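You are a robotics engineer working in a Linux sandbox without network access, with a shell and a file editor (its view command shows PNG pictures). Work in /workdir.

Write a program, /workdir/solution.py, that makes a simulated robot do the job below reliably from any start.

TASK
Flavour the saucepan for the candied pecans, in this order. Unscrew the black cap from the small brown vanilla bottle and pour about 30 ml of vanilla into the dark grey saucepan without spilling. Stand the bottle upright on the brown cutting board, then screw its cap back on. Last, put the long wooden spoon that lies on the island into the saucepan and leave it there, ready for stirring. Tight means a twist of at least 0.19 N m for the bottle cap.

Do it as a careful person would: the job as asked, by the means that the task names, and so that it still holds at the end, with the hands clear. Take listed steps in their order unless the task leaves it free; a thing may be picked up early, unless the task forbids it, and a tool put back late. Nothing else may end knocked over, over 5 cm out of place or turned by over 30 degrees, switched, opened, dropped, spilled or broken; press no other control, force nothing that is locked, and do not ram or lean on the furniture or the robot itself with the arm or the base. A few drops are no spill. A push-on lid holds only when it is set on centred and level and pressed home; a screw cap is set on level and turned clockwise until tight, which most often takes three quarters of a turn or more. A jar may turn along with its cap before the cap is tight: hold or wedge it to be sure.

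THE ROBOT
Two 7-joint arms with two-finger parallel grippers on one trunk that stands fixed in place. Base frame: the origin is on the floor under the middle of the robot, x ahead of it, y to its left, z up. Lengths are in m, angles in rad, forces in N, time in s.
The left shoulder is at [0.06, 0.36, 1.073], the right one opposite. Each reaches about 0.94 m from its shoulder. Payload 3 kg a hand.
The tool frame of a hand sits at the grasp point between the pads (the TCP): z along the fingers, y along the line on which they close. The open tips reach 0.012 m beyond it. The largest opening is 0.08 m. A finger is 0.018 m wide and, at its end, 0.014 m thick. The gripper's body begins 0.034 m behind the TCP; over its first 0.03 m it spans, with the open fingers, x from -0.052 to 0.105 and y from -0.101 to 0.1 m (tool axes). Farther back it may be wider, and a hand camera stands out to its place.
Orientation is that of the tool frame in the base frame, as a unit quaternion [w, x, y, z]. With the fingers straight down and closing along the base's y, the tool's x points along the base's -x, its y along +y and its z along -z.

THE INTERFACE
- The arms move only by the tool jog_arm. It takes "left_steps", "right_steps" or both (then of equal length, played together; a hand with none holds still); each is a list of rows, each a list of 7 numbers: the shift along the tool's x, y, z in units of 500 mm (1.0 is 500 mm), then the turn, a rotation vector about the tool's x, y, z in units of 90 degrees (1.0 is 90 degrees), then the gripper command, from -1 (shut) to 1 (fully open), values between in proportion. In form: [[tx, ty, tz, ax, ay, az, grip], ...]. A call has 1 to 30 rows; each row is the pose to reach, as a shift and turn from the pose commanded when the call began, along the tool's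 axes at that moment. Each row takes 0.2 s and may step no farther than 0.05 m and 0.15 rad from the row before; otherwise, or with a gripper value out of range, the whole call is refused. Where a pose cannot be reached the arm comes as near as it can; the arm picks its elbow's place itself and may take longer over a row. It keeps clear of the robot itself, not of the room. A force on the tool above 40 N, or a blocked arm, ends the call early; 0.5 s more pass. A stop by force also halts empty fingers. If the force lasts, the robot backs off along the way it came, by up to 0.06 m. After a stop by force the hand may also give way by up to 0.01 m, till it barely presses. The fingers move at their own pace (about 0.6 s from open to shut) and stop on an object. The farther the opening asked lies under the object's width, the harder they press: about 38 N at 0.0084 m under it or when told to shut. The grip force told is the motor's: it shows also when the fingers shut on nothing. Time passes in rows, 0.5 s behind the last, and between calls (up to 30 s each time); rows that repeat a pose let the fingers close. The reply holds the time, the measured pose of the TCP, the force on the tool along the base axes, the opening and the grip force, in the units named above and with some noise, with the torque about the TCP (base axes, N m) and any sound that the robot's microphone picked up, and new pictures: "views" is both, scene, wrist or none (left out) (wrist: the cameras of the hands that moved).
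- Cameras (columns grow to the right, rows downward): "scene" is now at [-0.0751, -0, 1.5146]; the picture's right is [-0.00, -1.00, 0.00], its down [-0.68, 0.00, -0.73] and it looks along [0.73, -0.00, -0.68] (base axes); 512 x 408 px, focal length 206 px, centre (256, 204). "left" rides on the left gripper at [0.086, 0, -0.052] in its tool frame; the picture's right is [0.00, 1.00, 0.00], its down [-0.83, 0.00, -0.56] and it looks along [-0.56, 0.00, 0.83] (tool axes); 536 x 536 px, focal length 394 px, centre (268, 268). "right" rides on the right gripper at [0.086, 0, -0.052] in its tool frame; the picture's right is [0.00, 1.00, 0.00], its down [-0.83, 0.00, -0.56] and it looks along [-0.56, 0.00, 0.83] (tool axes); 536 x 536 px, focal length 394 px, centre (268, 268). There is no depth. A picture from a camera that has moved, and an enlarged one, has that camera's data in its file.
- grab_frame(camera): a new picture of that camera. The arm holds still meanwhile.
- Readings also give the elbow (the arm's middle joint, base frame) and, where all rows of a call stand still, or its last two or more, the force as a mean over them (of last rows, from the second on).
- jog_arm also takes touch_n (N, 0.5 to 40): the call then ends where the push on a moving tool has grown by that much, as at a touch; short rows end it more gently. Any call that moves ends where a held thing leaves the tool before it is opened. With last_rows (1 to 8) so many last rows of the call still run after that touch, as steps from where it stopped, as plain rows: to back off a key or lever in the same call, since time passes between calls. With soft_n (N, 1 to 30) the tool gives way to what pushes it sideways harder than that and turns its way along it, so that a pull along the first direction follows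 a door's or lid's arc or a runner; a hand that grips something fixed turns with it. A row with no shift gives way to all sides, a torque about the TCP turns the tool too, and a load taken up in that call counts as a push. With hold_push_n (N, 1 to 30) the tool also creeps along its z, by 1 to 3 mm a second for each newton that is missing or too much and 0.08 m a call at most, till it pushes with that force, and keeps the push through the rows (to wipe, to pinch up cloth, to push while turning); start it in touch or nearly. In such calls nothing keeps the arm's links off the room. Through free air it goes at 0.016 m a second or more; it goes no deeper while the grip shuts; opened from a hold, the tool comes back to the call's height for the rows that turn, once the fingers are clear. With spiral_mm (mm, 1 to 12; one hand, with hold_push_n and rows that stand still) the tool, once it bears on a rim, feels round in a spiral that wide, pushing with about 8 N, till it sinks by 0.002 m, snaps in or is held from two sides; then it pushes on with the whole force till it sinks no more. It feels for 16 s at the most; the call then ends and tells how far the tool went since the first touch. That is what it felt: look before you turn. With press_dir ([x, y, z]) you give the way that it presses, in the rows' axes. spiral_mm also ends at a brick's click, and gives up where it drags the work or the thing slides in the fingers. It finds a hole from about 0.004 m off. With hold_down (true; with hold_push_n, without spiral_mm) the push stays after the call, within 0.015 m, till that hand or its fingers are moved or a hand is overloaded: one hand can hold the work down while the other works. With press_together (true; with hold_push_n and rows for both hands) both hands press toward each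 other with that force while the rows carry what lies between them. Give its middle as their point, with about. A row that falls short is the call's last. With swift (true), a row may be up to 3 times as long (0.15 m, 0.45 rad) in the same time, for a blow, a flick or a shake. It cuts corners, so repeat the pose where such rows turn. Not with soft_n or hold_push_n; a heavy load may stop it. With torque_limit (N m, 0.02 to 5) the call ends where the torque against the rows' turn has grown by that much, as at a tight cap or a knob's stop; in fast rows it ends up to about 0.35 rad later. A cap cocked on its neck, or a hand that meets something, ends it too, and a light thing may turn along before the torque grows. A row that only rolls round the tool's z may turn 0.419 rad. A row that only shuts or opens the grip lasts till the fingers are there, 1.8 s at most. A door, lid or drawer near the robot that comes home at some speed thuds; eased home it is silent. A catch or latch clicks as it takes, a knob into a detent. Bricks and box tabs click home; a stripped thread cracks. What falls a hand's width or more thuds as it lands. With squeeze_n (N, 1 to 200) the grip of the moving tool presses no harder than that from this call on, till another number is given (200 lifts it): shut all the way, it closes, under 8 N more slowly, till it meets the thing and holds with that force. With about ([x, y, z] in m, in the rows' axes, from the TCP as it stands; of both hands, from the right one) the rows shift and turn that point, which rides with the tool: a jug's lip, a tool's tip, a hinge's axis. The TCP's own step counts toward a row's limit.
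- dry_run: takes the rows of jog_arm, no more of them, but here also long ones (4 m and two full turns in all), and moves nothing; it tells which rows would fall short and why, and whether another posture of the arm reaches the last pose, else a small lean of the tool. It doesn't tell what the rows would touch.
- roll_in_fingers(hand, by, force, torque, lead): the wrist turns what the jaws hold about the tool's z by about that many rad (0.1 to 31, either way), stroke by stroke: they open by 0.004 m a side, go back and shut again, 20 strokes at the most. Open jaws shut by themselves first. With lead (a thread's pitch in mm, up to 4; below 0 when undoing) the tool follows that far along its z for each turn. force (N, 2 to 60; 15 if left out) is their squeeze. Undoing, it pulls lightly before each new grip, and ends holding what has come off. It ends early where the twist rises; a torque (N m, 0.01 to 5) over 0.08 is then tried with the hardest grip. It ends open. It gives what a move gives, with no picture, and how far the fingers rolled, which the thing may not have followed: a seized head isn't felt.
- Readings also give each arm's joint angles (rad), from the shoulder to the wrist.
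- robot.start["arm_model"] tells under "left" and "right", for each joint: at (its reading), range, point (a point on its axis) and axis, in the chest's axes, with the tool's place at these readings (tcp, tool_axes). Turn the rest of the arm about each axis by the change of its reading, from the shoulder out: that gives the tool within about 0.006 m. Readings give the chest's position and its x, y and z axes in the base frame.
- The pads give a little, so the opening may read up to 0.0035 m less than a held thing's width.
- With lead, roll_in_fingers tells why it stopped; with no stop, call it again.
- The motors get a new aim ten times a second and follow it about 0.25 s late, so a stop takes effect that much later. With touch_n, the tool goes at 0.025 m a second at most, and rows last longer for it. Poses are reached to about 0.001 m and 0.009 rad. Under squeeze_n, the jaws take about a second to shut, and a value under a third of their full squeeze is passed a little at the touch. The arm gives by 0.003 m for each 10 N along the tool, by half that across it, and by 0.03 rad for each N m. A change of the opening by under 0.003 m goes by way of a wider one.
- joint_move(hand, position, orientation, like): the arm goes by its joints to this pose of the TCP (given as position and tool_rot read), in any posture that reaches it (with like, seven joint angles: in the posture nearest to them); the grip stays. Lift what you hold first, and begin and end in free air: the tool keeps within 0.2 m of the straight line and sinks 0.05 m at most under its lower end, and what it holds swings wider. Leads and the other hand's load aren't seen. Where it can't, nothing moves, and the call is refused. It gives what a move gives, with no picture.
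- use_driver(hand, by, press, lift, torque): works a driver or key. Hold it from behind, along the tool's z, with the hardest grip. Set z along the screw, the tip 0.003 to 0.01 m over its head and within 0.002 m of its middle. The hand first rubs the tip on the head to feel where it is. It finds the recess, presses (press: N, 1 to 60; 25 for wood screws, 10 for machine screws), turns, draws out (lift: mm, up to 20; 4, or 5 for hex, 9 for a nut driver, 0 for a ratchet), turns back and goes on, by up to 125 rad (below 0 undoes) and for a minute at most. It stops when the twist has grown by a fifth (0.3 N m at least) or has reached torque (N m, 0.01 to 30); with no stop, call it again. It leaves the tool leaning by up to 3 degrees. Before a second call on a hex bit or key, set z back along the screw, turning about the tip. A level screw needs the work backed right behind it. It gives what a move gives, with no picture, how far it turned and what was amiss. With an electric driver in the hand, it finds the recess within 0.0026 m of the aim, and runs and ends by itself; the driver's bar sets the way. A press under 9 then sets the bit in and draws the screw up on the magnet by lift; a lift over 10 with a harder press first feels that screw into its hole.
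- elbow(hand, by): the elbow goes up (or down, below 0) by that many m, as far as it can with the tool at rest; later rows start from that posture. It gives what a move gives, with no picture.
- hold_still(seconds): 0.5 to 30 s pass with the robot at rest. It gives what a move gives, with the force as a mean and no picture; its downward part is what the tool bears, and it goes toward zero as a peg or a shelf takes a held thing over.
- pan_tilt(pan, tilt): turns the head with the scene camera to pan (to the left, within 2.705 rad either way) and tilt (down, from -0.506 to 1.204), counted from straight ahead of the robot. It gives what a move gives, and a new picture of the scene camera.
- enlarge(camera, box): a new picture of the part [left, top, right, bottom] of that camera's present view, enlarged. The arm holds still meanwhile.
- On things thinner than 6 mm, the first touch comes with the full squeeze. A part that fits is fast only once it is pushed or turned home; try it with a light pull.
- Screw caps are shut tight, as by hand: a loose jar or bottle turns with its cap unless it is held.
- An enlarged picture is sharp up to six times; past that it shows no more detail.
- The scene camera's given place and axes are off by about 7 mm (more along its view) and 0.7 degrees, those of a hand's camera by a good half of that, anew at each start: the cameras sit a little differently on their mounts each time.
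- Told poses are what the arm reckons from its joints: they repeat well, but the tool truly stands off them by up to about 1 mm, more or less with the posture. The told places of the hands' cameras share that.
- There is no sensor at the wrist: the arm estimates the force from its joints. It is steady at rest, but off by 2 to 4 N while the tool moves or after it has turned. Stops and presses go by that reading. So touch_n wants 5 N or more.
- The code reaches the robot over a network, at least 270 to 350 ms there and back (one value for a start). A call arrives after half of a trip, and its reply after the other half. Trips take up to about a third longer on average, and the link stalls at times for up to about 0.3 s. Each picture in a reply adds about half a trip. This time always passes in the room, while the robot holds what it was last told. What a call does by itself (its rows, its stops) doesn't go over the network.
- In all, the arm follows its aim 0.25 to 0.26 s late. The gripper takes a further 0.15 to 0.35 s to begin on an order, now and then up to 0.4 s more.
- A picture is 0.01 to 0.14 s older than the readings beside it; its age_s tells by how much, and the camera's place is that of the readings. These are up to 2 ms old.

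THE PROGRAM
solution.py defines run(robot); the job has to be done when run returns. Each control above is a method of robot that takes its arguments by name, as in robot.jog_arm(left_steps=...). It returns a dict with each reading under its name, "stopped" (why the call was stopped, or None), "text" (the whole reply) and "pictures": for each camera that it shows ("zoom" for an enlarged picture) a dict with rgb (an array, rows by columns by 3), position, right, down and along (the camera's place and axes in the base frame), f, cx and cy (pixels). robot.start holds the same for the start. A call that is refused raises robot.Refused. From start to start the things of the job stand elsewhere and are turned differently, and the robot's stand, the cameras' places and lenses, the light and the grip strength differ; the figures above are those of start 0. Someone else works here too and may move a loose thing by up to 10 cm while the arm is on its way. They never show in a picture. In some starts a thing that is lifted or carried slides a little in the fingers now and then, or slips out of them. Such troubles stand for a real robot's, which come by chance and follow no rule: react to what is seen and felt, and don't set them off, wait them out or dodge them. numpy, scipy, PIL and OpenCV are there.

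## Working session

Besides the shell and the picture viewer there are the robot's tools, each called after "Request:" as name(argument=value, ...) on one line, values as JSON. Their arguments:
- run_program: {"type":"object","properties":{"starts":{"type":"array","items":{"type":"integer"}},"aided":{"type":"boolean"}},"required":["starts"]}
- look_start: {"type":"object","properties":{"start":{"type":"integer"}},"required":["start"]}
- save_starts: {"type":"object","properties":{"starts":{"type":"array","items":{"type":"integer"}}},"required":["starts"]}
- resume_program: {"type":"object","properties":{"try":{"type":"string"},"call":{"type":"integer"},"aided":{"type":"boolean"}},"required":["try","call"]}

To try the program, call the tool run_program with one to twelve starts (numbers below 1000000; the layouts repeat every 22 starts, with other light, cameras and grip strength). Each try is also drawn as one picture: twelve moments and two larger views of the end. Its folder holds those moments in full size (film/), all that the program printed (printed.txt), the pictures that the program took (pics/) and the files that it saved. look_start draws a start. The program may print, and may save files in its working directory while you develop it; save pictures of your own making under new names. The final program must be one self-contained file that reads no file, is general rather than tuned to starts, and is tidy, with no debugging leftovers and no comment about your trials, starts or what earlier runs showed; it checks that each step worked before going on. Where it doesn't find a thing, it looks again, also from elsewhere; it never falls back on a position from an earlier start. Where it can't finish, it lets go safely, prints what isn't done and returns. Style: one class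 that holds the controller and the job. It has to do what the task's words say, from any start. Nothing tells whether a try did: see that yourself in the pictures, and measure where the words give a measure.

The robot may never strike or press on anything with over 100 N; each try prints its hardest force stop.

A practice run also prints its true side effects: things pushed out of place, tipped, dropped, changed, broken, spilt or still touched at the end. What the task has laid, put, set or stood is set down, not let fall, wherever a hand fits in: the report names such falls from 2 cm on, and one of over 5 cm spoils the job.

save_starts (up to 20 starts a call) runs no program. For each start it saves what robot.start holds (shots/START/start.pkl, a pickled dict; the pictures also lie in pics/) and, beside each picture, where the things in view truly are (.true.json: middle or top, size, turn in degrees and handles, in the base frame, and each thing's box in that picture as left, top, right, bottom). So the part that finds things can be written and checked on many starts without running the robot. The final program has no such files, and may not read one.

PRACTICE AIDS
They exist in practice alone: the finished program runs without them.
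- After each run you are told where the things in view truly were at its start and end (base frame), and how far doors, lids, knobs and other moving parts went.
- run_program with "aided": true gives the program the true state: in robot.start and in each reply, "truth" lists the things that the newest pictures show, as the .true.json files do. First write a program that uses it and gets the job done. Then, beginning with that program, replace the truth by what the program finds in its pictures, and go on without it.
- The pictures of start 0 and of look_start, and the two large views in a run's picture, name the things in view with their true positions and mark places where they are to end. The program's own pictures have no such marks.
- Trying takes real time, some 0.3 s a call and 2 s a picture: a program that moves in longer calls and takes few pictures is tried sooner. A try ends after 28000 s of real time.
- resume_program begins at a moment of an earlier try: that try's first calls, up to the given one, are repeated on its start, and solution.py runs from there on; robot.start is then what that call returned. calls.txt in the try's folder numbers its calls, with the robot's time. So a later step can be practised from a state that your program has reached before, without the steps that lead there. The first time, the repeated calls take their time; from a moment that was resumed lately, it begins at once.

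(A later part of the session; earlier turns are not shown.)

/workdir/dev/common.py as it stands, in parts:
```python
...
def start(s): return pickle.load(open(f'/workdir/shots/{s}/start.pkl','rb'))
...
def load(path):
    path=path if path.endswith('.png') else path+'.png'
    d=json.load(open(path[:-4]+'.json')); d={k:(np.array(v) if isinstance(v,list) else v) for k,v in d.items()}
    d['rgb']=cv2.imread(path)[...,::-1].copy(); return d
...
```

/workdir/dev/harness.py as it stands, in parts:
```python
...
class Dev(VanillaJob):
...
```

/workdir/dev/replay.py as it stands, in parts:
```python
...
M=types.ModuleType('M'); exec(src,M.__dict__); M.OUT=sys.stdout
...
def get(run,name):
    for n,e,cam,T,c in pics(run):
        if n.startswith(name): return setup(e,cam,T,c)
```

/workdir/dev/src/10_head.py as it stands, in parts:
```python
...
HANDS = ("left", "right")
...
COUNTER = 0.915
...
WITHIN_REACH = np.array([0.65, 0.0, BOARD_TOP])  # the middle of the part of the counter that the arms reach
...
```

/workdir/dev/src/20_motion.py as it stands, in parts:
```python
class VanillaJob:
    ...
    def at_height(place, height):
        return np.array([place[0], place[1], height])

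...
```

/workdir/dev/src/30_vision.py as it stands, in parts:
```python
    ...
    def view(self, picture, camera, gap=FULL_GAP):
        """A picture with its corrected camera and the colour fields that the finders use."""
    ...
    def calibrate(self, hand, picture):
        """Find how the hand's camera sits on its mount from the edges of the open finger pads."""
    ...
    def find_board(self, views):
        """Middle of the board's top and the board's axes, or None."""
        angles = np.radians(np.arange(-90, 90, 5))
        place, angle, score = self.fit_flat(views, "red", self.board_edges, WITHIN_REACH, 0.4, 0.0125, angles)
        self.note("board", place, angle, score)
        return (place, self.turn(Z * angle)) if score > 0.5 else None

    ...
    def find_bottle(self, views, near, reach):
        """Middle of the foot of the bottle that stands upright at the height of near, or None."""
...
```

Request:
run_program(starts=[23,24,26,27,28,29,30,32], aided=true)

```text
start 23: the program crashed; ended at 108 s after 49 calls; force stops 0; side effects: vanilla is still touched; picture: runs/027_start23/film.png
truly, at the start (base frame, m): vanilla bottle middle [0.733, -0.29, 0.982], turned 4.0 degrees; saucepan middle [0.748, 0.139, 0.988], turned -80.0 degrees; cutting board top [0.772, 0.156, 0.921], turned 90.0 degrees; wooden spoon middle [0.538, 0.113, 0.921], turned -81.0 degrees; bottle cap middle [0.733, -0.29, 1.044], turned 4.0 degrees; bag of pecans middle [0.61, -0.365, 0.97]
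truly, at the end (base frame, m): vanilla bottle middle [0.71, 0.274, 1.137], turned 31.0 degrees; saucepan middle [0.748, 0.139, 0.988], turned -80.0 degrees; cutting board top [0.772, 0.156, 0.921], turned 90.0 degrees; wooden spoon middle [0.538, 0.113, 0.921], turned -81.0 degrees; bottle cap middle [0.71, 0.274, 1.202], turned 4.0 degrees; cutting board middle [0.772, 0.156, 0.918], turned 89.0 degrees; teaspoon middle [0.895, 0.135, 0.956], turned -77.0 degrees; patterned bowl middle [0.896, 0.089, 0.946], turned 100.0 degrees; tasting spoon middle [1.007, 0.309, 0.971], turned 101.0 degrees; tasting spoon middle [1.014, 0.298, 0.972], turned -112.0 degrees; tasting spoon middle [1.01, 0.312, 0.971], turned 52.0 degrees; tasting spoon middle [1.016, 0.302, 0.971], turned -63.0 degrees; green mug middle [1.012, 0.29, 0.958], turned -84.0 degrees; tasting spoon middle [1.016, 0.31, 0.972], turned -6.0 degrees; small green bowl middle [0.856, -0.213, 0.949], turned 90.0 degrees; bag of pecans middle [0.61, -0.365, 0.97]
truly, parts that move: island top drawer slides from 0 (shut) to 390 (open) mm: 0 at the start, 0 to 0 on the way, 0 at the end
Traceback (most recent call last):
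  File "solution.py", line 1150, in run
    job.run()
    ~~~~~~~^^
  File "solution.py", line 1093, in run
    step()
    ~~~~^^
  File "solution.py", line 842, in open_bottle
    self.regain_cap()
    ~~~~~~~~~~~~~~~^^
  File "solution.py", line 832, in regain_cap
    top = self.find_cap(self.look_at("right", near, 0.25, 1.0, 0.15), near, 0.2)
  File "solution.py", line 522, in find_cap
    scores = self.rating(self.contrast(view, "colour", (places + inner, places + outer))
                         ~~~~~~~~~~~~~^^^^^^^^^^^^^^^^^^^^^^^^^^^^^^^^^^^^^^^^^^^^^^^^^^
  File "solution.py", line 262, in contrast
    drop = self.sample(view, field, edges[0]) - self.sample(view, field, edges[1])
           ~~~~~~~~~~~^^^^^^^^^^^^^^^^^^^^^^^
  File "solution.py", line 254, in sample
    values = cv2.remap(view[field], flat, None, cv2.INTER_LINEAR, borderValue=(np.nan,) * 3)
cv2.error: OpenCV(4.12.0) /io/opencv/modules/imgproc/src/imgwarp.cpp:1713: error: (-215:Assertion failed) dst.cols < SHRT_MAX && dst.rows < SHRT_MAX && src.cols < SHRT_MAX && src.rows < SHRT_MAX in function 'remap'

start 24: the program crashed; ended at 108 s after 50 calls; force stops 0; side effects: vanilla is still touched; picture: runs/027_start24/film.png
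truly, at the start (base frame, m): vanilla bottle middle [0.637, -0.217, 0.982], turned 120.0 degrees; saucepan middle [0.748, 0.139, 0.988], turned -80.0 degrees; cutting board top [0.772, 0.156, 0.921], turned 90.0 degrees; wooden spoon middle [0.55, 0.18, 0.921], turned 90.0 degrees; bottle cap middle [0.637, -0.217, 1.044], turned 120.0 degrees; bag of pecans middle [0.61, -0.365, 0.97]
truly, at the end (base frame, m): vanilla bottle middle [0.707, 0.273, 1.136], turned 148.0 degrees; saucepan middle [0.748, 0.139, 0.988], turned -80.0 degrees; cutting board top [0.772, 0.156, 0.921], turned 90.0 degrees; wooden spoon middle [0.55, 0.18, 0.921], turned 90.0 degrees; bottle cap middle [0.708, 0.273, 1.201], turned 114.0 degrees; cutting board middle [0.772, 0.156, 0.918], turned 89.0 degrees; teaspoon middle [0.895, 0.136, 0.956], turned -77.0 degrees; patterned bowl middle [0.896, 0.089, 0.946], turned 100.0 degrees; tasting spoon middle [1.007, 0.31, 0.971], turned 101.0 degrees; tasting spoon middle [1.013, 0.298, 0.972], turned -112.0 degrees; tasting spoon middle [1.01, 0.312, 0.971], turned 52.0 degrees; tasting spoon middle [1.016, 0.302, 0.971], turned -63.0 degrees; green mug middle [1.012, 0.29, 0.958], turned -84.0 degrees; tasting spoon middle [1.016, 0.31, 0.972], turned -6.0 degrees; small green bowl middle [0.856, -0.212, 0.949], turned 90.0 degrees; bag of pecans middle [0.61, -0.365, 0.97]
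truly, parts that move: island top drawer slides from 0 (shut) to 390 (open) mm: 0 at the start, 0 to 0 on the way, 0 at the end
Traceback (most recent call last):
  File "solution.py", line 1150, in run
    job.run()
    ~~~~~~~^^
  File "solution.py", line 1093, in run
    step()
    ~~~~^^
  File "solution.py", line 842, in open_bottle
    self.regain_cap()
    ~~~~~~~~~~~~~~~^^
  File "solution.py", line 832, in regain_cap
    top = self.find_cap(self.look_at("right", near, 0.25, 1.0, 0.15), near, 0.2)
  File "solution.py", line 522, in find_cap
    scores = self.rating(self.contrast(view, "colour", (places + inner, places + outer))
                         ~~~~~~~~~~~~~^^^^^^^^^^^^^^^^^^^^^^^^^^^^^^^^^^^^^^^^^^^^^^^^^^
  File "solution.py", line 262, in contrast
    drop = self.sample(view, field, edges[0]) - self.sample(view, field, edges[1])
           ~~~~~~~~~~~^^^^^^^^^^^^^^^^^^^^^^^
  File "solution.py", line 254, in sample
    values = cv2.remap(view[field], flat, None, cv2.INTER_LINEAR, borderValue=(np.nan,) * 3)
cv2.error: OpenCV(4.12.0) /io/opencv/modules/imgproc/src/imgwarp.cpp:1713: error: (-215:Assertion failed) dst.cols < SHRT_MAX && dst.rows < SHRT_MAX && src.cols < SHRT_MAX && src.rows < SHRT_MAX in function 'remap'

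start 26: the program crashed; ended at 138 s after 67 calls; force stops 0; side effects: vanilla is still touched; picture: runs/027_start26/film.png
truly, at the start (base frame, m): vanilla bottle middle [0.598, -0.192, 0.982], turned 84.0 degrees; saucepan middle [0.748, 0.139, 0.988], turned -80.0 degrees; cutting board top [0.772, 0.156, 0.921], turned 90.0 degrees; wooden spoon middle [0.546, 0.205, 0.921], turned -78.0 degrees; bottle cap middle [0.598, -0.192, 1.044], turned 84.0 degrees; bag of pecans middle [0.61, -0.365, 0.97]
truly, at the end (base frame, m): vanilla bottle middle [0.704, 0.272, 1.136], turned 110.0 degrees; saucepan middle [0.748, 0.139, 0.988], turned -80.0 degrees; cutting board top [0.772, 0.156, 0.921], turned 90.0 degrees; wooden spoon middle [0.546, 0.205, 0.921], turned -78.0 degrees; cutting board middle [0.772, 0.156, 0.918], turned 89.0 degrees; bottle cap middle [0.668, -0.045, 0.93], turned 49.0 degrees; teaspoon middle [0.895, 0.135, 0.956], turned -77.0 degrees; patterned bowl middle [0.896, 0.089, 0.946], turned 100.0 degrees; tasting spoon middle [1.007, 0.309, 0.971], turned 101.0 degrees; tasting spoon middle [1.014, 0.298, 0.972], turned -112.0 degrees; tasting spoon middle [1.01, 0.312, 0.971], turned 52.0 degrees; tasting spoon middle [1.016, 0.302, 0.971], turned -63.0 degrees; green mug middle [1.012, 0.29, 0.958], turned -84.0 degrees; tasting spoon middle [1.016, 0.31, 0.972], turned -6.0 degrees; small green bowl middle [0.856, -0.213, 0.949], turned 90.0 degrees; bag of pecans middle [0.61, -0.365, 0.97]
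truly, parts that move: island top drawer slides from 0 (shut) to 390 (open) mm: 0 at the start, 0 to 0 on the way, 0 at the end
Traceback (most recent call last):
  File "solution.py", line 1150, in run
    job.run()
    ~~~~~~~^^
  File "solution.py", line 1093, in run
    step()
    ~~~~^^
  File "solution.py", line 953, in screw_cap
    self.seat_cap()
    ~~~~~~~~~~~~~^^
  File "solution.py", line 922, in seat_cap
    self.regain_cap()
    ~~~~~~~~~~~~~~~^^
  File "solution.py", line 832, in regain_cap
    top = self.find_cap(self.look_at("right", near, 0.25, 1.0, 0.15), near, 0.2)
  File "solution.py", line 522, in find_cap
    scores = self.rating(self.contrast(view, "colour", (places + inner, places + outer))
                         ~~~~~~~~~~~~~^^^^^^^^^^^^^^^^^^^^^^^^^^^^^^^^^^^^^^^^^^^^^^^^^^
  File "solution.py", line 262, in contrast
    drop = self.sample(view, field, edges[0]) - self.sample(view, field, edges[1])
           ~~~~~~~~~~~^^^^^^^^^^^^^^^^^^^^^^^
  File "solution.py", line 254, in sample
    values = cv2.remap(view[field], flat, None, cv2.INTER_LINEAR, borderValue=(np.nan,) * 3)
cv2.error: OpenCV(4.12.0) /io/opencv/modules/imgproc/src/imgwarp.cpp:1713: error: (-215:Assertion failed) dst.cols < SHRT_MAX && dst.rows < SHRT_MAX && src.cols < SHRT_MAX && src.rows < SHRT_MAX in function 'remap'

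start 27: the program ran to its end; ended at 216 s after 89 calls; force stops 0; side effects: none; picture: runs/027_start27/film.png
truly, at the start (base frame, m): vanilla bottle middle [0.708, -0.226, 0.982], turned 159.0 degrees; saucepan middle [0.748, 0.089, 0.988], turned -80.0 degrees; cutting board top [0.772, 0.106, 0.921], turned 90.0 degrees; wooden spoon middle [0.554, 0.117, 0.921], turned 83.0 degrees; bottle cap middle [0.708, -0.226, 1.044], turned 159.0 degrees; bag of pecans middle [0.61, -0.415, 0.97]
truly, at the end (base frame, m): vanilla bottle middle [0.671, -0.025, 0.988], turned 156.0 degrees; saucepan middle [0.748, 0.089, 0.988], turned -80.0 degrees; cutting board top [0.772, 0.106, 0.921], turned 90.0 degrees; wooden spoon middle [0.554, 0.117, 0.921], turned 83.0 degrees; bottle cap middle [0.671, -0.025, 1.05], turned -147.0 degrees; cutting board middle [0.772, 0.106, 0.918], turned 89.0 degrees; patterned bowl middle [0.896, 0.039, 0.946], turned 100.0 degrees; teaspoon middle [0.895, 0.086, 0.956], turned -77.0 degrees; sugar spoon middle [0.856, -0.234, 0.962], turned -88.0 degrees; small green bowl middle [0.856, -0.262, 0.949], turned 90.0 degrees
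truly, parts that move: island top drawer slides from 0 (shut) to 390 (open) mm: 0 at the start, 0 to 0 on the way, 0 at the end

start 28: the program ran to its end; ended at 221 s after 92 calls; force stops 0; side effects: none; picture: runs/027_start28/film.png
truly, at the start (base frame, m): vanilla bottle middle [0.536, -0.238, 0.982], turned 68.0 degrees; saucepan middle [0.748, 0.039, 0.988], turned -80.0 degrees; cutting board top [0.772, 0.056, 0.921], turned 90.0 degrees; wooden spoon middle [0.55, 0.08, 0.921], turned 90.0 degrees; bottle cap middle [0.536, -0.238, 1.044], turned 68.0 degrees; bag of pecans middle [0.61, -0.465, 0.97]; small green bowl middle [0.856, -0.312, 0.949], turned 90.0 degrees; sugar spoon middle [0.856, -0.284, 0.962], turned -88.0 degrees
truly, at the end (base frame, m): vanilla bottle middle [0.669, -0.073, 0.988], turned 70.0 degrees; saucepan middle [0.748, 0.039, 0.988], turned -80.0 degrees; cutting board top [0.772, 0.056, 0.921], turned 90.0 degrees; wooden spoon middle [0.55, 0.08, 0.921], turned 90.0 degrees; bottle cap middle [0.669, -0.073, 1.05], turned 127.0 degrees; cutting board middle [0.772, 0.056, 0.918], turned 89.0 degrees; patterned bowl middle [0.896, -0.011, 0.946], turned 100.0 degrees; teaspoon middle [0.895, 0.036, 0.956], turned -77.0 degrees; sugar spoon middle [0.856, -0.284, 0.962], turned -88.0 degrees; small green bowl middle [0.856, -0.312, 0.949], turned 90.0 degrees
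truly, parts that move: island top drawer slides from 0 (shut) to 390 (open) mm: 0 at the start, 0 to 0 on the way, 0 at the end

start 29: the program ran to its end; ended at 318 s after 143 calls; force stops 0; side effects: none; picture: runs/027_start29/film.png
truly, at the start (base frame, m): vanilla bottle middle [0.747, -0.241, 0.982], turned 93.0 degrees; saucepan middle [0.798, 0.089, 0.988], turned -80.0 degrees; cutting board top [0.822, 0.106, 0.921], turned 90.0 degrees; wooden spoon middle [0.579, 0.048, 0.921], turned 90.0 degrees; bottle cap middle [0.747, -0.241, 1.044], turned 93.0 degrees
truly, at the end (base frame, m): vanilla bottle middle [0.725, -0.026, 0.988], turned 94.0 degrees; saucepan middle [0.798, 0.089, 0.988], turned -80.0 degrees; wooden spoon middle [0.579, 0.048, 0.921], turned 90.0 degrees; bottle cap middle [0.725, -0.032, 1.058], turned 53.0 degrees; cutting board middle [0.822, 0.106, 0.918], turned 89.0 degrees; patterned bowl middle [0.946, 0.039, 0.946], turned 100.0 degrees; teaspoon middle [0.945, 0.085, 0.956], turned -77.0 degrees; small green bowl middle [0.906, -0.263, 0.949], turned 90.0 degrees; island top drawer middle [0.754, -0.12, 0.752], slid to 0.0 (shut 0.0, open 0.39); bag of pecans middle [0.66, -0.415, 0.97]
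truly, parts that move: island top drawer slides from 0 (shut) to 390 (open) mm: 0 at the start, 0 to 0 on the way, 0 at the end
Stopped: the bottle does not get to the saucepan. Not done: screwing the cap on, putting the spoon into the saucepan.

start 30: the program ran to its end; ended at 9 s after 5 calls; force stops 1, the hardest at 40 N; side effects: none; picture: runs/027_start30/film.png
truly, at the start (base frame, m): vanilla bottle middle [0.698, -0.15, 0.982], turned 142.0 degrees; saucepan middle [0.798, 0.139, 0.988], turned -80.0 degrees; cutting board top [0.822, 0.156, 0.921], turned 90.0 degrees; wooden spoon middle [0.593, 0.223, 0.921], turned 88.0 degrees; bottle cap middle [0.698, -0.15, 1.044], turned 142.0 degrees
truly, at the end (base frame, m): vanilla bottle middle [0.698, -0.15, 0.982], turned 142.0 degrees; saucepan middle [0.798, 0.139, 0.988], turned -80.0 degrees; cutting board top [0.822, 0.156, 0.921], turned 90.0 degrees; wooden spoon middle [0.593, 0.223, 0.921], turned 88.0 degrees; bottle cap middle [0.698, -0.15, 1.044], turned 142.0 degrees; cutting board middle [0.822, 0.156, 0.918], turned 89.0 degrees
Stopped: the left hand cannot get where it is needed. Not done: fetching the bottle, unscrewing the cap, pouring the vanilla, standing the bottle on the board, screwing the cap on, putting the spoon into the saucepan.

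start 32: the program ran to its end; ended at 210 s after 89 calls; force stops 0; side effects: none; picture: runs/027_start32/film.png
truly, at the start (base frame, m): vanilla bottle middle [0.591, -0.11, 0.982], turned -98.0 degrees; saucepan middle [0.748, 0.139, 0.988], turned -80.0 degrees; cutting board top [0.772, 0.156, 0.921], turned 90.0 degrees; wooden spoon middle [0.529, 0.26, 0.921], turned 94.0 degrees; bottle cap middle [0.591, -0.11, 1.044], turned -98.0 degrees
truly, at the end (base frame, m): vanilla bottle middle [0.67, 0.029, 0.988], turned -99.0 degrees; saucepan middle [0.748, 0.139, 0.988], turned -80.0 degrees; cutting board top [0.772, 0.156, 0.921], turned 90.0 degrees; wooden spoon middle [0.529, 0.26, 0.921], turned 94.0 degrees; bottle cap middle [0.67, 0.029, 1.05], turned -40.0 degrees; cutting board middle [0.772, 0.156, 0.918], turned 89.0 degrees; patterned bowl middle [0.896, 0.089, 0.946], turned 100.0 degrees; teaspoon middle [0.895, 0.135, 0.956], turned -77.0 degrees; small green bowl middle [0.856, -0.213, 0.949], turned 90.0 degrees
truly, parts that move: island top drawer slides from 0 (shut) to 390 (open) mm: 0 at the start, 0 to 0 on the way, 0 at the end
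```

```bash
cd /workdir/dev && ./ev 027_start30 0 9 q; cat ../runs/027_start30/calls.txt | cut -c1-600; ./ev 027_start23 28 44; ./ev 027_start29 52 70
```

```text
   # STEP survey
   # mount {left: array([ 0.0032,-0.0023, 0.0013,-0.009 ]),right: array([ 0.0008,-0.0018, 0.0027, 0.009 ])}
   # board [0.8173 0.1579 0.921 ] 0.028 0.4397
[1] t=3.0 w=2(+1.8) jog_arm {left_steps: 9} p=[0.4793,0.0102,1.2922] gap=0.0799 F=[-1.0,32.5,-6.9] Tz=-0.65 q=[0.246,-0.141,0.421,1.693,0.023,1.408,0.672]
[2] t=3.0 w=4(+1.2) grab_frame {camera: left}
      true: bottle [0.698,-0.15,0.982] y142 t0 | pan [0.798,0.139,0.988] y-80 t0 | spoon [0.593,0.223,0.921] y88 t0 | cap [0.698,-0.15,1.044] y142 t0
   # board [0.8131 0.1587 0.921 ] 0.0061 0.7032
   # pan [0.7741 0.2242 0.921 ] [0.1985 0.2698 0.7505 0.755 ] 0.7633 ERR [-8.5 -2. ]
   # handle -92.0 [0.6442 0.4006 0.3158]
   # bottle [ 0.654 -0.16   0.915] [0.1773 0.1835 0.2079 0.2121 0.3855] ERR [-44. -10.   0.]
   # spot [-0.11 -0.14  0.  ]
   # STEP fetch_bottle
[3] t=5.6 w=5(+1.2) joint_move {hand: left} p=[0.501,0.0304,1.2868] gap=0.0799 F=[-0.3,0.7,-0.3] Tz=0.11 q=[0.243,-0.147,0.422,1.726,-0.129,1.363,0.604] stops so far: 1,the hardest at 40 N stopped (left hand): the force on the tool passed its limit at 40 N (the readings are from after the stop) (hand on the other arm); 
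[4] t=7.8 w=7(+2.2) jog_arm {left_steps: 28} p=[0.5183,0.0626,1.228] gap=0.0799 F=[-2.3,0.9,-2.1] Tz=-0.14 q=[0.271,-0.075,0.478,1.813,-0.539,1.435,0.267] left hand out of reach,approached as far as the arm can: row 7 (row 7: the arm would meet the other arm; short by 0.005 m and 0.052 rad) stops so far: 1,the hardest at 40 N
[5] t=8.9 w=9(+1.3) jog_arm {left_steps: 22} p=[0.5183,0.0626,1.2282] gap=0.0799 F=[-2.2,1.3,-1.9] Tz=-0.22 q=[0.271,-0.075,0.478,1.813,-0.538,1.435,0.267] left hand out of reach,approached as far as the arm can: row 1 (row 1: the arm would meet the other arm; short by 0.004 m and 0.035 rad) stops so far: 1,the hardest at 40 N
1 3.0 s jog_arm
2 3.4 s grab_frame
3 5.6 s joint_move
4 7.8 s jog_arm
5 8.9 s jog_arm
[28] t=69.9 jog_arm {right_steps: 1} p=[0.6763,0.028,1.0538] gap=0.0297 F=[1.0,2.3,-0.4] Tz=0.17
[29] t=74.0 jog_arm {right_steps: 16} p=[0.6759,0.029,1.0546] gap=0.0295 F=[0.5,1.9,-0.7] Tz=-0.04
[30] t=76.4 jog_arm {right_steps: 8,touch_n: 12} p=[0.6761,0.0282,1.0707] gap=0.0295 F=[-0.3,-0.1,0.4] Tz=-0.15
   # DROP right
[31] t=77.9 jog_arm {right_steps: 1} p=[0.6761,0.0282,1.0705] gap=0.0416 F=[0.0,-0.2,0.5] Tz=-0.15
[32] t=79.6 jog_arm {right_steps: 4} p=[0.6761,0.0284,1.0807] gap=0.0416 F=[0.1,0.4,-0.4] Tz=-0.17
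[33] t=81.2 jog_arm {right_steps: 1} p=[0.6761,0.0283,1.0805] gap=0.0 F=[0.2,0.3,0.0] Tz=-0.15
[34] t=83.5 jog_arm {right_steps: 7} p=[0.6732,0.0267,1.1647] gap=0.0 F=[-0.5,-0.5,0.5] Tz=-0.12
[35] t=86.3 jog_arm {right_steps: 10} p=[0.6808,0.0207,1.1582] gap=0.0605 F=[0.9,-0.9,1.7] Tz=0.09
[36] t=86.3 grab_frame {camera: right}
      true: bottle [0.675,0.029,0.988] y3 t0 | pan [0.748,0.139,0.988] y-80 t0 | spoon [0.538,0.113,0.921] y-81 t0 | cap [0.675,0.029,1.053] y-24 t0
   # cap [0.6783 0.0289 1.058 ] 0.5401 0.2086 ERR [ 3.3 -0.1 -3.5]
[37] t=89.1 jog_arm {right_steps: 6} p=[0.678,0.0292,1.0932] gap=0.0605 F=[-1.1,-0.7,1.3] Tz=0.01
[38] t=89.1 grab_frame {camera: right}
      true: bottle [0.675,0.029,0.988] y3 t0 | pan [0.748,0.139,0.988] y-80 t0 | spoon [0.538,0.113,0.921] y-81 t0 | cap [0.675,0.029,1.053] y-24 t0
   # cap [0.6793 0.0282 1.058 ] 0.3734 0.142 ERR [ 4.3 -0.8 -3.5]
[39] t=91.0 jog_arm {right_steps: 1} p=[0.678,0.0293,1.0933] gap=0.0605 F=[-1.1,-0.6,1.4] Tz=0.0
[40] t=92.6 jog_arm {right_steps: 4} p=[0.6739,0.0265,1.1646] gap=0.0605 F=[-1.5,-0.9,-1.1] Tz=0.17
[41] t=95.9 jog_arm {right_steps: 12} p=[0.5758,-0.0205,1.3038] gap=0.0605 F=[0.3,-0.3,-0.1] Tz=-0.16
[42] t=95.9 grab_frame {camera: right}
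      true: bottle [0.675,0.029,0.988] y3 t0 | pan [0.748,0.139,0.988] y-80 t0 | spoon [0.538,0.113,0.921] y-81 t0 | cap [0.675,0.029,1.053] y-24 t0
   # pan [0.733  0.2251 0.921 ] [0.3618 0.37   0.7149 0.7298] 0.7693 ERR [ 0.3 -1.1]
[43] t=99.3 jog_arm {left_steps: 10} p=[0.6761,0.0287,1.107] gap=0.0584 F=[4.1,1.3,-5.4] Tz=0.79
[44] t=103.2 jog_arm {left_steps: 15} p=[0.7109,0.275,1.1272] gap=0.0584 F=[3.1,-0.4,-6.3] Tz=1.09
[52] t=111.2 jog_arm {right_steps: 4} p=[0.7262,-0.0271,1.1099] gap=0.0416 F=[0.3,0.3,-0.7] Tz=-0.13
[53] t=113.3 jog_arm {right_steps: 1} p=[0.7262,-0.0271,1.1098] gap=0.0 F=[0.7,0.4,-0.4] Tz=-0.09
[54] t=114.9 jog_arm {right_steps: 4} p=[0.7125,-0.0348,1.1583] gap=0.0602 F=[-0.2,0.6,0.1] Tz=0.1
[55] t=117.7 jog_arm {right_steps: 10} p=[0.7147,-0.0402,1.1585] gap=0.0602 F=[-0.6,0.2,-0.8] Tz=-0.05
[56] t=117.7 grab_frame {camera: right}
      true: bottle [0.725,-0.026,0.988] y94 t0 | pan [0.798,0.089,0.988] y-80 t0 | spoon [0.579,0.048,0.921] y90 t0 | cap [0.725,-0.033,1.058] y54 t36
   # cap [0.658 0.005 1.058] 0.2158 0.1974 ERR [-67.   38.   -8.5]
[57] t=119.3 jog_arm {right_steps: 1} p=[0.7147,-0.0402,1.1583] gap=0.0602 F=[-0.6,0.0,-0.8] Tz=-0.04
[58] t=120.3 jog_arm {right_steps: 1} p=[0.7114,-0.0418,1.1651] gap=0.0602 F=[0.3,0.5,0.8] Tz=0.02
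[59] t=123.5 jog_arm {right_steps: 12} p=[0.625,-0.0756,1.3046] gap=0.0602 F=[0.8,1.7,-0.7] Tz=-0.08
[60] t=123.5 grab_frame {camera: right}
      true: bottle [0.725,-0.026,0.988] y94 t0 | pan [0.798,0.089,0.988] y-80 t0 | spoon [0.579,0.048,0.921] y90 t0 | cap [0.725,-0.033,1.058] y54 t35
   # pan [0.7837 0.1761 0.921 ] [0.2813 0.3508 0.7419 0.7591] 0.7658 ERR [ 1.1 -0. ]
[61] t=126.8 jog_arm {left_steps: 10} p=[0.725,-0.0271,1.107] gap=0.0592 F=[-0.1,0.8,-9.0] Tz=-0.03
[62] t=130.6 jog_arm {left_steps: 15} p=[0.7609,0.2207,1.1266] gap=0.0592 F=[0.1,1.8,-2.7] Tz=-0.1
[63] t=130.6 grab_frame {camera: left}
      true: bottle [0.76,0.221,1.136] y122 t0 | pan [0.798,0.089,0.988] y-80 t0 | spoon [0.579,0.048,0.921] y90 t0 | cap [0.764,0.215,1.206] y82 t35
   # neck [0.7513 0.2084 1.2097] 0.3911 [-0.0092 -0.0108  0.0068] ERR [ -8.7 -12.6   6.7]
[64] t=135.6 jog_arm {left_steps: 18} p=[0.7244,-0.0268,1.1069] gap=0.0592 F=[-0.3,1.1,-5.0] Tz=-0.07
[65] t=138.2 jog_arm {left_steps: 9} p=[0.7251,-0.0271,1.0038] gap=0.0592 F=[0.9,2.3,-5.5] Tz=-0.16
[66] t=141.6 jog_arm {left_steps: 13,touch_n: 7} p=[0.7252,-0.0271,0.9787] gap=0.0592 F=[0.6,-0.5,0.7] Tz=0.09
[67] t=143.0 jog_arm {left_steps: 1} p=[0.7251,-0.0269,0.9777] gap=0.0652 F=[0.0,-0.9,1.9] Tz=0.09
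[68] t=144.4 jog_arm {left_steps: 1} p=[0.7251,-0.0269,0.9777] gap=0.08 F=[0.2,-0.8,2.0] Tz=0.07
[69] t=145.4 jog_arm {left_steps: 1} p=[0.7251,-0.027,0.9789] gap=0.08 F=[0.2,-0.4,1.0] Tz=0.02
[70] t=147.2 jog_arm {left_steps: 1} p=[0.7251,-0.027,0.9788] gap=0.0592 F=[-0.3,-1.1,1.6] Tz=0.1
```

View /workdir/runs/027_start30/film.png

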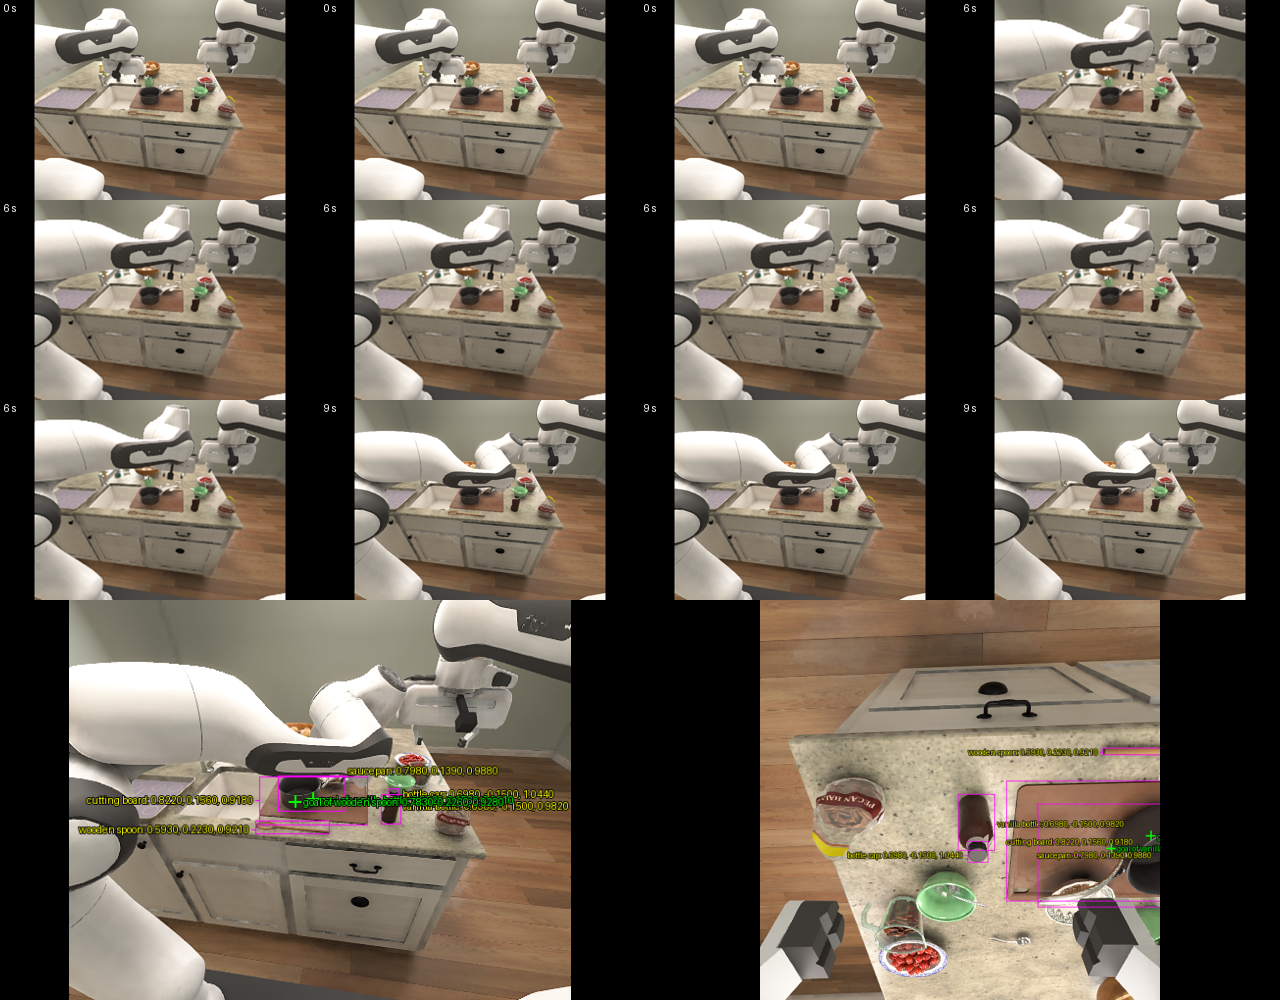

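```bash
cd /workdir/dev && cat common.py; ls ../shots/30 ../shots/30/pics; cat > s1.py <<'EOF'
from replay import *
import io
from multiprocessing import Pool
def one(s):
    st=pickle.load(open(f'/workdir/shots/{s}/start.pkl','rb'))
    T={}
    for f in glob.glob(f'/workdir/shots/{s}/pics/*.true.json'):
        j=json.load(open(f)); j=j if isinstance(j,list) else j.get('things',j)
        for t in j: T[t['name']]=t
    out=io.StringIO(); M.OUT=out
    job=M.Dev(types.SimpleNamespace(start=st)); job.truth=T
    for h in HANDS: job.calibrate(h,st['pictures'][h])
    views=[job.view(p,c) for c,p in st['pictures'].items()]
    job.find_board(views); job.find_bottle(views, job.at_height(WITHIN_REACH - 0.15 * Y, COUNTER), 0.4)
    L=out.getvalue().split('\n'); import re
    return f"{s} {len(job.mount)} board {L[0].split()[-1]} bottle {' '.join(L[1].split('] ERR')[0].split()[-2:])} {L[1].split('ERR')[-1]}"
with Pool(2) as p:
    print(' | '.join(p.map(one,[int(a) for a in sys.argv[1:]])))
EOF
time python3 s1.py $(seq 0 59)
```

```text
import json,pickle,numpy as np,glob
def truth(s):
    T={}
    for c in ('scene','left','right'):
        for t in json.load(open(f'/workdir/shots/{s}/pics/000_{c}.true.json'))['things']:
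            T.setdefault(t['name'],t)
    return T
def start(s): return pickle.load(open(f'/workdir/shots/{s}/start.pkl','rb'))
import cv2
def mosaic(ims,cols,path,scale=1.0):
    ims=[cv2.resize(i,None,fx=scale,fy=scale,interpolation=cv2.INTER_AREA if scale<1 else cv2.INTER_CUBIC) if scale!=1 else i for i in ims]
    h=max(i.shape[0] for i in ims);w=max(i.shape[1] for i in ims)
    rows=(len(ims)+cols-1)//cols
    M=np.zeros((rows*h,cols*w,3),np.uint8)
    for k,i in enumerate(ims):
        if i.ndim==2: i=np.dstack([i]*3)
        M[k//cols*h:k//cols*h+i.shape[0],k%cols*w:k%cols*w+i.shape[1]]=i
    cv2.imwrite(path,M[...,::-1])
def load(path):
    path=path if path.endswith('.png') else path+'.png'
    d=json.load(open(path[:-4]+'.json')); d={k:(np.array(v) if isinstance(v,list) else v) for k,v in d.items()}
    d['rgb']=cv2.imread(path)[...,::-1].copy(); return d
def proj(pic,p):
    d=np.array(p)-pic['position']; z=d@pic['along']
    return np.stack([pic['cx']+pic['f']*(d@pic['right'])/z,pic['cy']+pic['f']*(d@pic['down'])/z],-1)
def rectify(pic,origin,eu,ev,w,h,res):
    u,v=np.meshgrid(np.arange(w),np.arange(h))
    P=np.array(origin)+res*(u[...,None]*np.array(eu)+v[...,None]*np.array(ev))
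    uv=proj(pic,P).astype(np.float32)-0.5
    return cv2.remap(pic['rgb'],uv[...,0],uv[...,1],cv2.INTER_CUBIC)
def grid(im,step,big=5):
    im=im.copy(); o=im.copy()
    for k,x in enumerate(range(0,im.shape[1],step)): cv2.line(o,(x,0),(x,im.shape[0]),(255,0,0) if k%big==0 else (0,255,255),1)
    for k,x in enumerate(range(0,im.shape[0],step)): cv2.line(o,(0,x),(im.shape[1],x),(255,0,0) if k%big==0 else (0,255,255),1)
    return cv2.addWeighted(im,.7,o,.3,0)
../shots/30:
pics
start.pkl

../shots/30/pics:
000_left.json
000_left.png
000_left.true.json
000_right.json
000_right.png
000_right.true.json
000_scene.json
000_scene.png
000_scene.true.json
0 2 board 0.7425 bottle 0.388 0.549  [-7.  0.  0.] | 1 2 board 0.7957 bottle 0.3183 0.6614  [ 2. -2.  0.] | 2 2 board 0.7761 bottle 0.2815 0.8124  [-1. -1.  0.] | 3 2 board 0.6901 bottle 0.3402 0.572  [-7. 17.  0.] | 4 2 board 0.7674 bottle 0.328 0.7021  [-1. -4.  0.] | 5 2 board 0.7135 bottle 0.2331 0.6958  [0. 0. 0.] | 6 2 board 0.8232 bottle 0.3306 0.9127  [ 0. -2.  0.] | 7 2 board 0.697 bottle 0.3029 0.6449  [8. 1. 0.] | 8 2 board 0.7227 bottle 0.4248 0.7042  [-1.  4.  0.] | 9 2 board 0.7013 bottle 0.2648 0.4733  [-8. 12.  0.] | 10 2 board 0.7033 bottle 0.2699 0.6943  [-1.  0.  0.] | 11 2 board 0.6786 bottle 0.2733 0.7554  [-3. -4.  0.] | 12 2 board 0.7769 bottle 0.3205 0.8391  [5. 2. 0.] | 13 2 board 0.6547 bottle 0.3116 0.4978  [ 2. -1.  0.] | 14 2 board 0.5625 bottle 0.2899 0.6321  [ 4. -1.  0.] | 15 2 board 0.5794 bottle 0.3439 0.6007  [4. 2. 0.] | 16 2 board 0.5842 bottle 0.521 0.7692  [-21.  -3.   0.] | 17 2 board 0.6134 bottle 0.291 0.6475  [-22.  -5.   0.] | 18 2 board 0.7151 bottle 0.3016 0.6294  [2. 5. 0.] | 19 2 board 0.6178 bottle 0.2708 0.6144  [-2.  2.  0.] | 20 2 board 0.7802 bottle 0.3267 0.8371  [-4.  1.  0.]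 | 21 2 board 0.7077 bottle 0.3411 0.7591  [6. 1. 0.] | 22 2 board 0.4976 bottle 0.2831 0.5808  [ 1. -3.  0.] | 23 2 board 0.6825 bottle 0.2575 0.5751  [ 1. -3.  0.] | 24 2 board 0.5532 bottle 0.3 0.5081  [-1.  2.  0.] | 25 2 board 0.7883 bottle 0.2904 0.6798  [-1.  2.  0.] | 26 2 board 0.6803 bottle 0.2819 0.7095  [ 1. -3.  0.] | 27 2 board 0.7606 bottle 0.3485 0.7272  [1. 4. 0.] | 28 2 board 0.7242 bottle 0.5199 0.624  [4. 2. 0.] | 29 2 board 0.6509 bottle 0.2912 0.6032  [0. 1. 0.] | 30 2 board 0.4397 bottle 0.2121 0.3855  [-44. -10.   0.] | 31 2 board 0.7401 bottle 0.3185 0.5454  [-13.  -7.   0.] | 32 2 board 0.7111 bottle 0.2217 0.7993  [ 2. -2.  0.] | 33 2 board 0.7604 bottle 0.2401 0.8417  [ 3. -1.  0.] | 34 2 board 0.7097 bottle 0.2794 0.709  [-1.  1.  0.] | 35 2 board 0.7215 bottle 0.2545 0.7371  [2. 1. 0.] | 36 2 board 0.7148 bottle 0.3036 0.5985  [ 2. -3.  0.] | 37 2 board 0.5541 bottle 0.3029 0.5031  [-1. -2.  0.] | 38 2 board 0.595 bottle 0.3393 0.4781  [11.  6.  0.] | 39 2 board 0.7773 bottle 0.3724 0.6078  [-6. -5.  0.] | 40 2 board 0.6993 bottle 0.284 0.6495  [-2.  0.  0.] | 41 2 board 0.6883 bottle 0.285 0.8034  [ 2. -1.  0.] | 42 2 board 0.7205 bottle 0.2914 0.736  [ 6. -4.  0.] | 43 2 board 0.7146 bottle 0.3347 0.549  [-9. -7.  0.] | 44 2 board 0.6686 bottle 0.2437 0.5476  [-5.  0.  0.] | 45 2 board 0.7218 bottle 0.4322 0.5304  [-2. -3.  0.] | 46 2 board 0.7661 bottle 0.3018 0.811  [1. 2. 0.] | 47 2 board 0.673 bottle 0.2704 0.5977  [-2.  2.  0.] | 48 2 board 0.6883 bottle 0.3535 0.7243  [2. 0. 0.] | 49 2 board 0.7768 bottle 0.3297 0.7228  [ 0. -1.  0.] | 50 2 board 0.7609 bottle 0.4045 0.7884  [ 3. -3.  0.] | 51 2 board 0.7105 bottle 0.2738 0.6812  [ 4. -2.  0.] | 52 2 board 0.6533 bottle 0.2731 0.6733  [-2.  0.  0.] | 53 2 board 0.8229 bottle 0.2968 0.4914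  [ 8. -9.  0.] | 54 2 board 0.6197 bottle 0.3246 0.4987  [ 1. -1.  0.] | 55 2 board 0.6967 bottle 0.3103 0.6668  [ 4. -1.  0.] | 56 2 board 0.6245 bottle 0.308 0.626  [1. 1. 0.] | 57 2 board 0.5969 bottle 0.3277 0.6969  [4. 3. 0.] | 58 2 board 0.8026 bottle 0.255 0.8225  [-3.  2.  0.] | 59 2 board 0.6469 bottle 0.3601 0.6236  [-2.  0.  0.]
real	0m21.613s
user	0m35.259s
sys	0m4.151s
```

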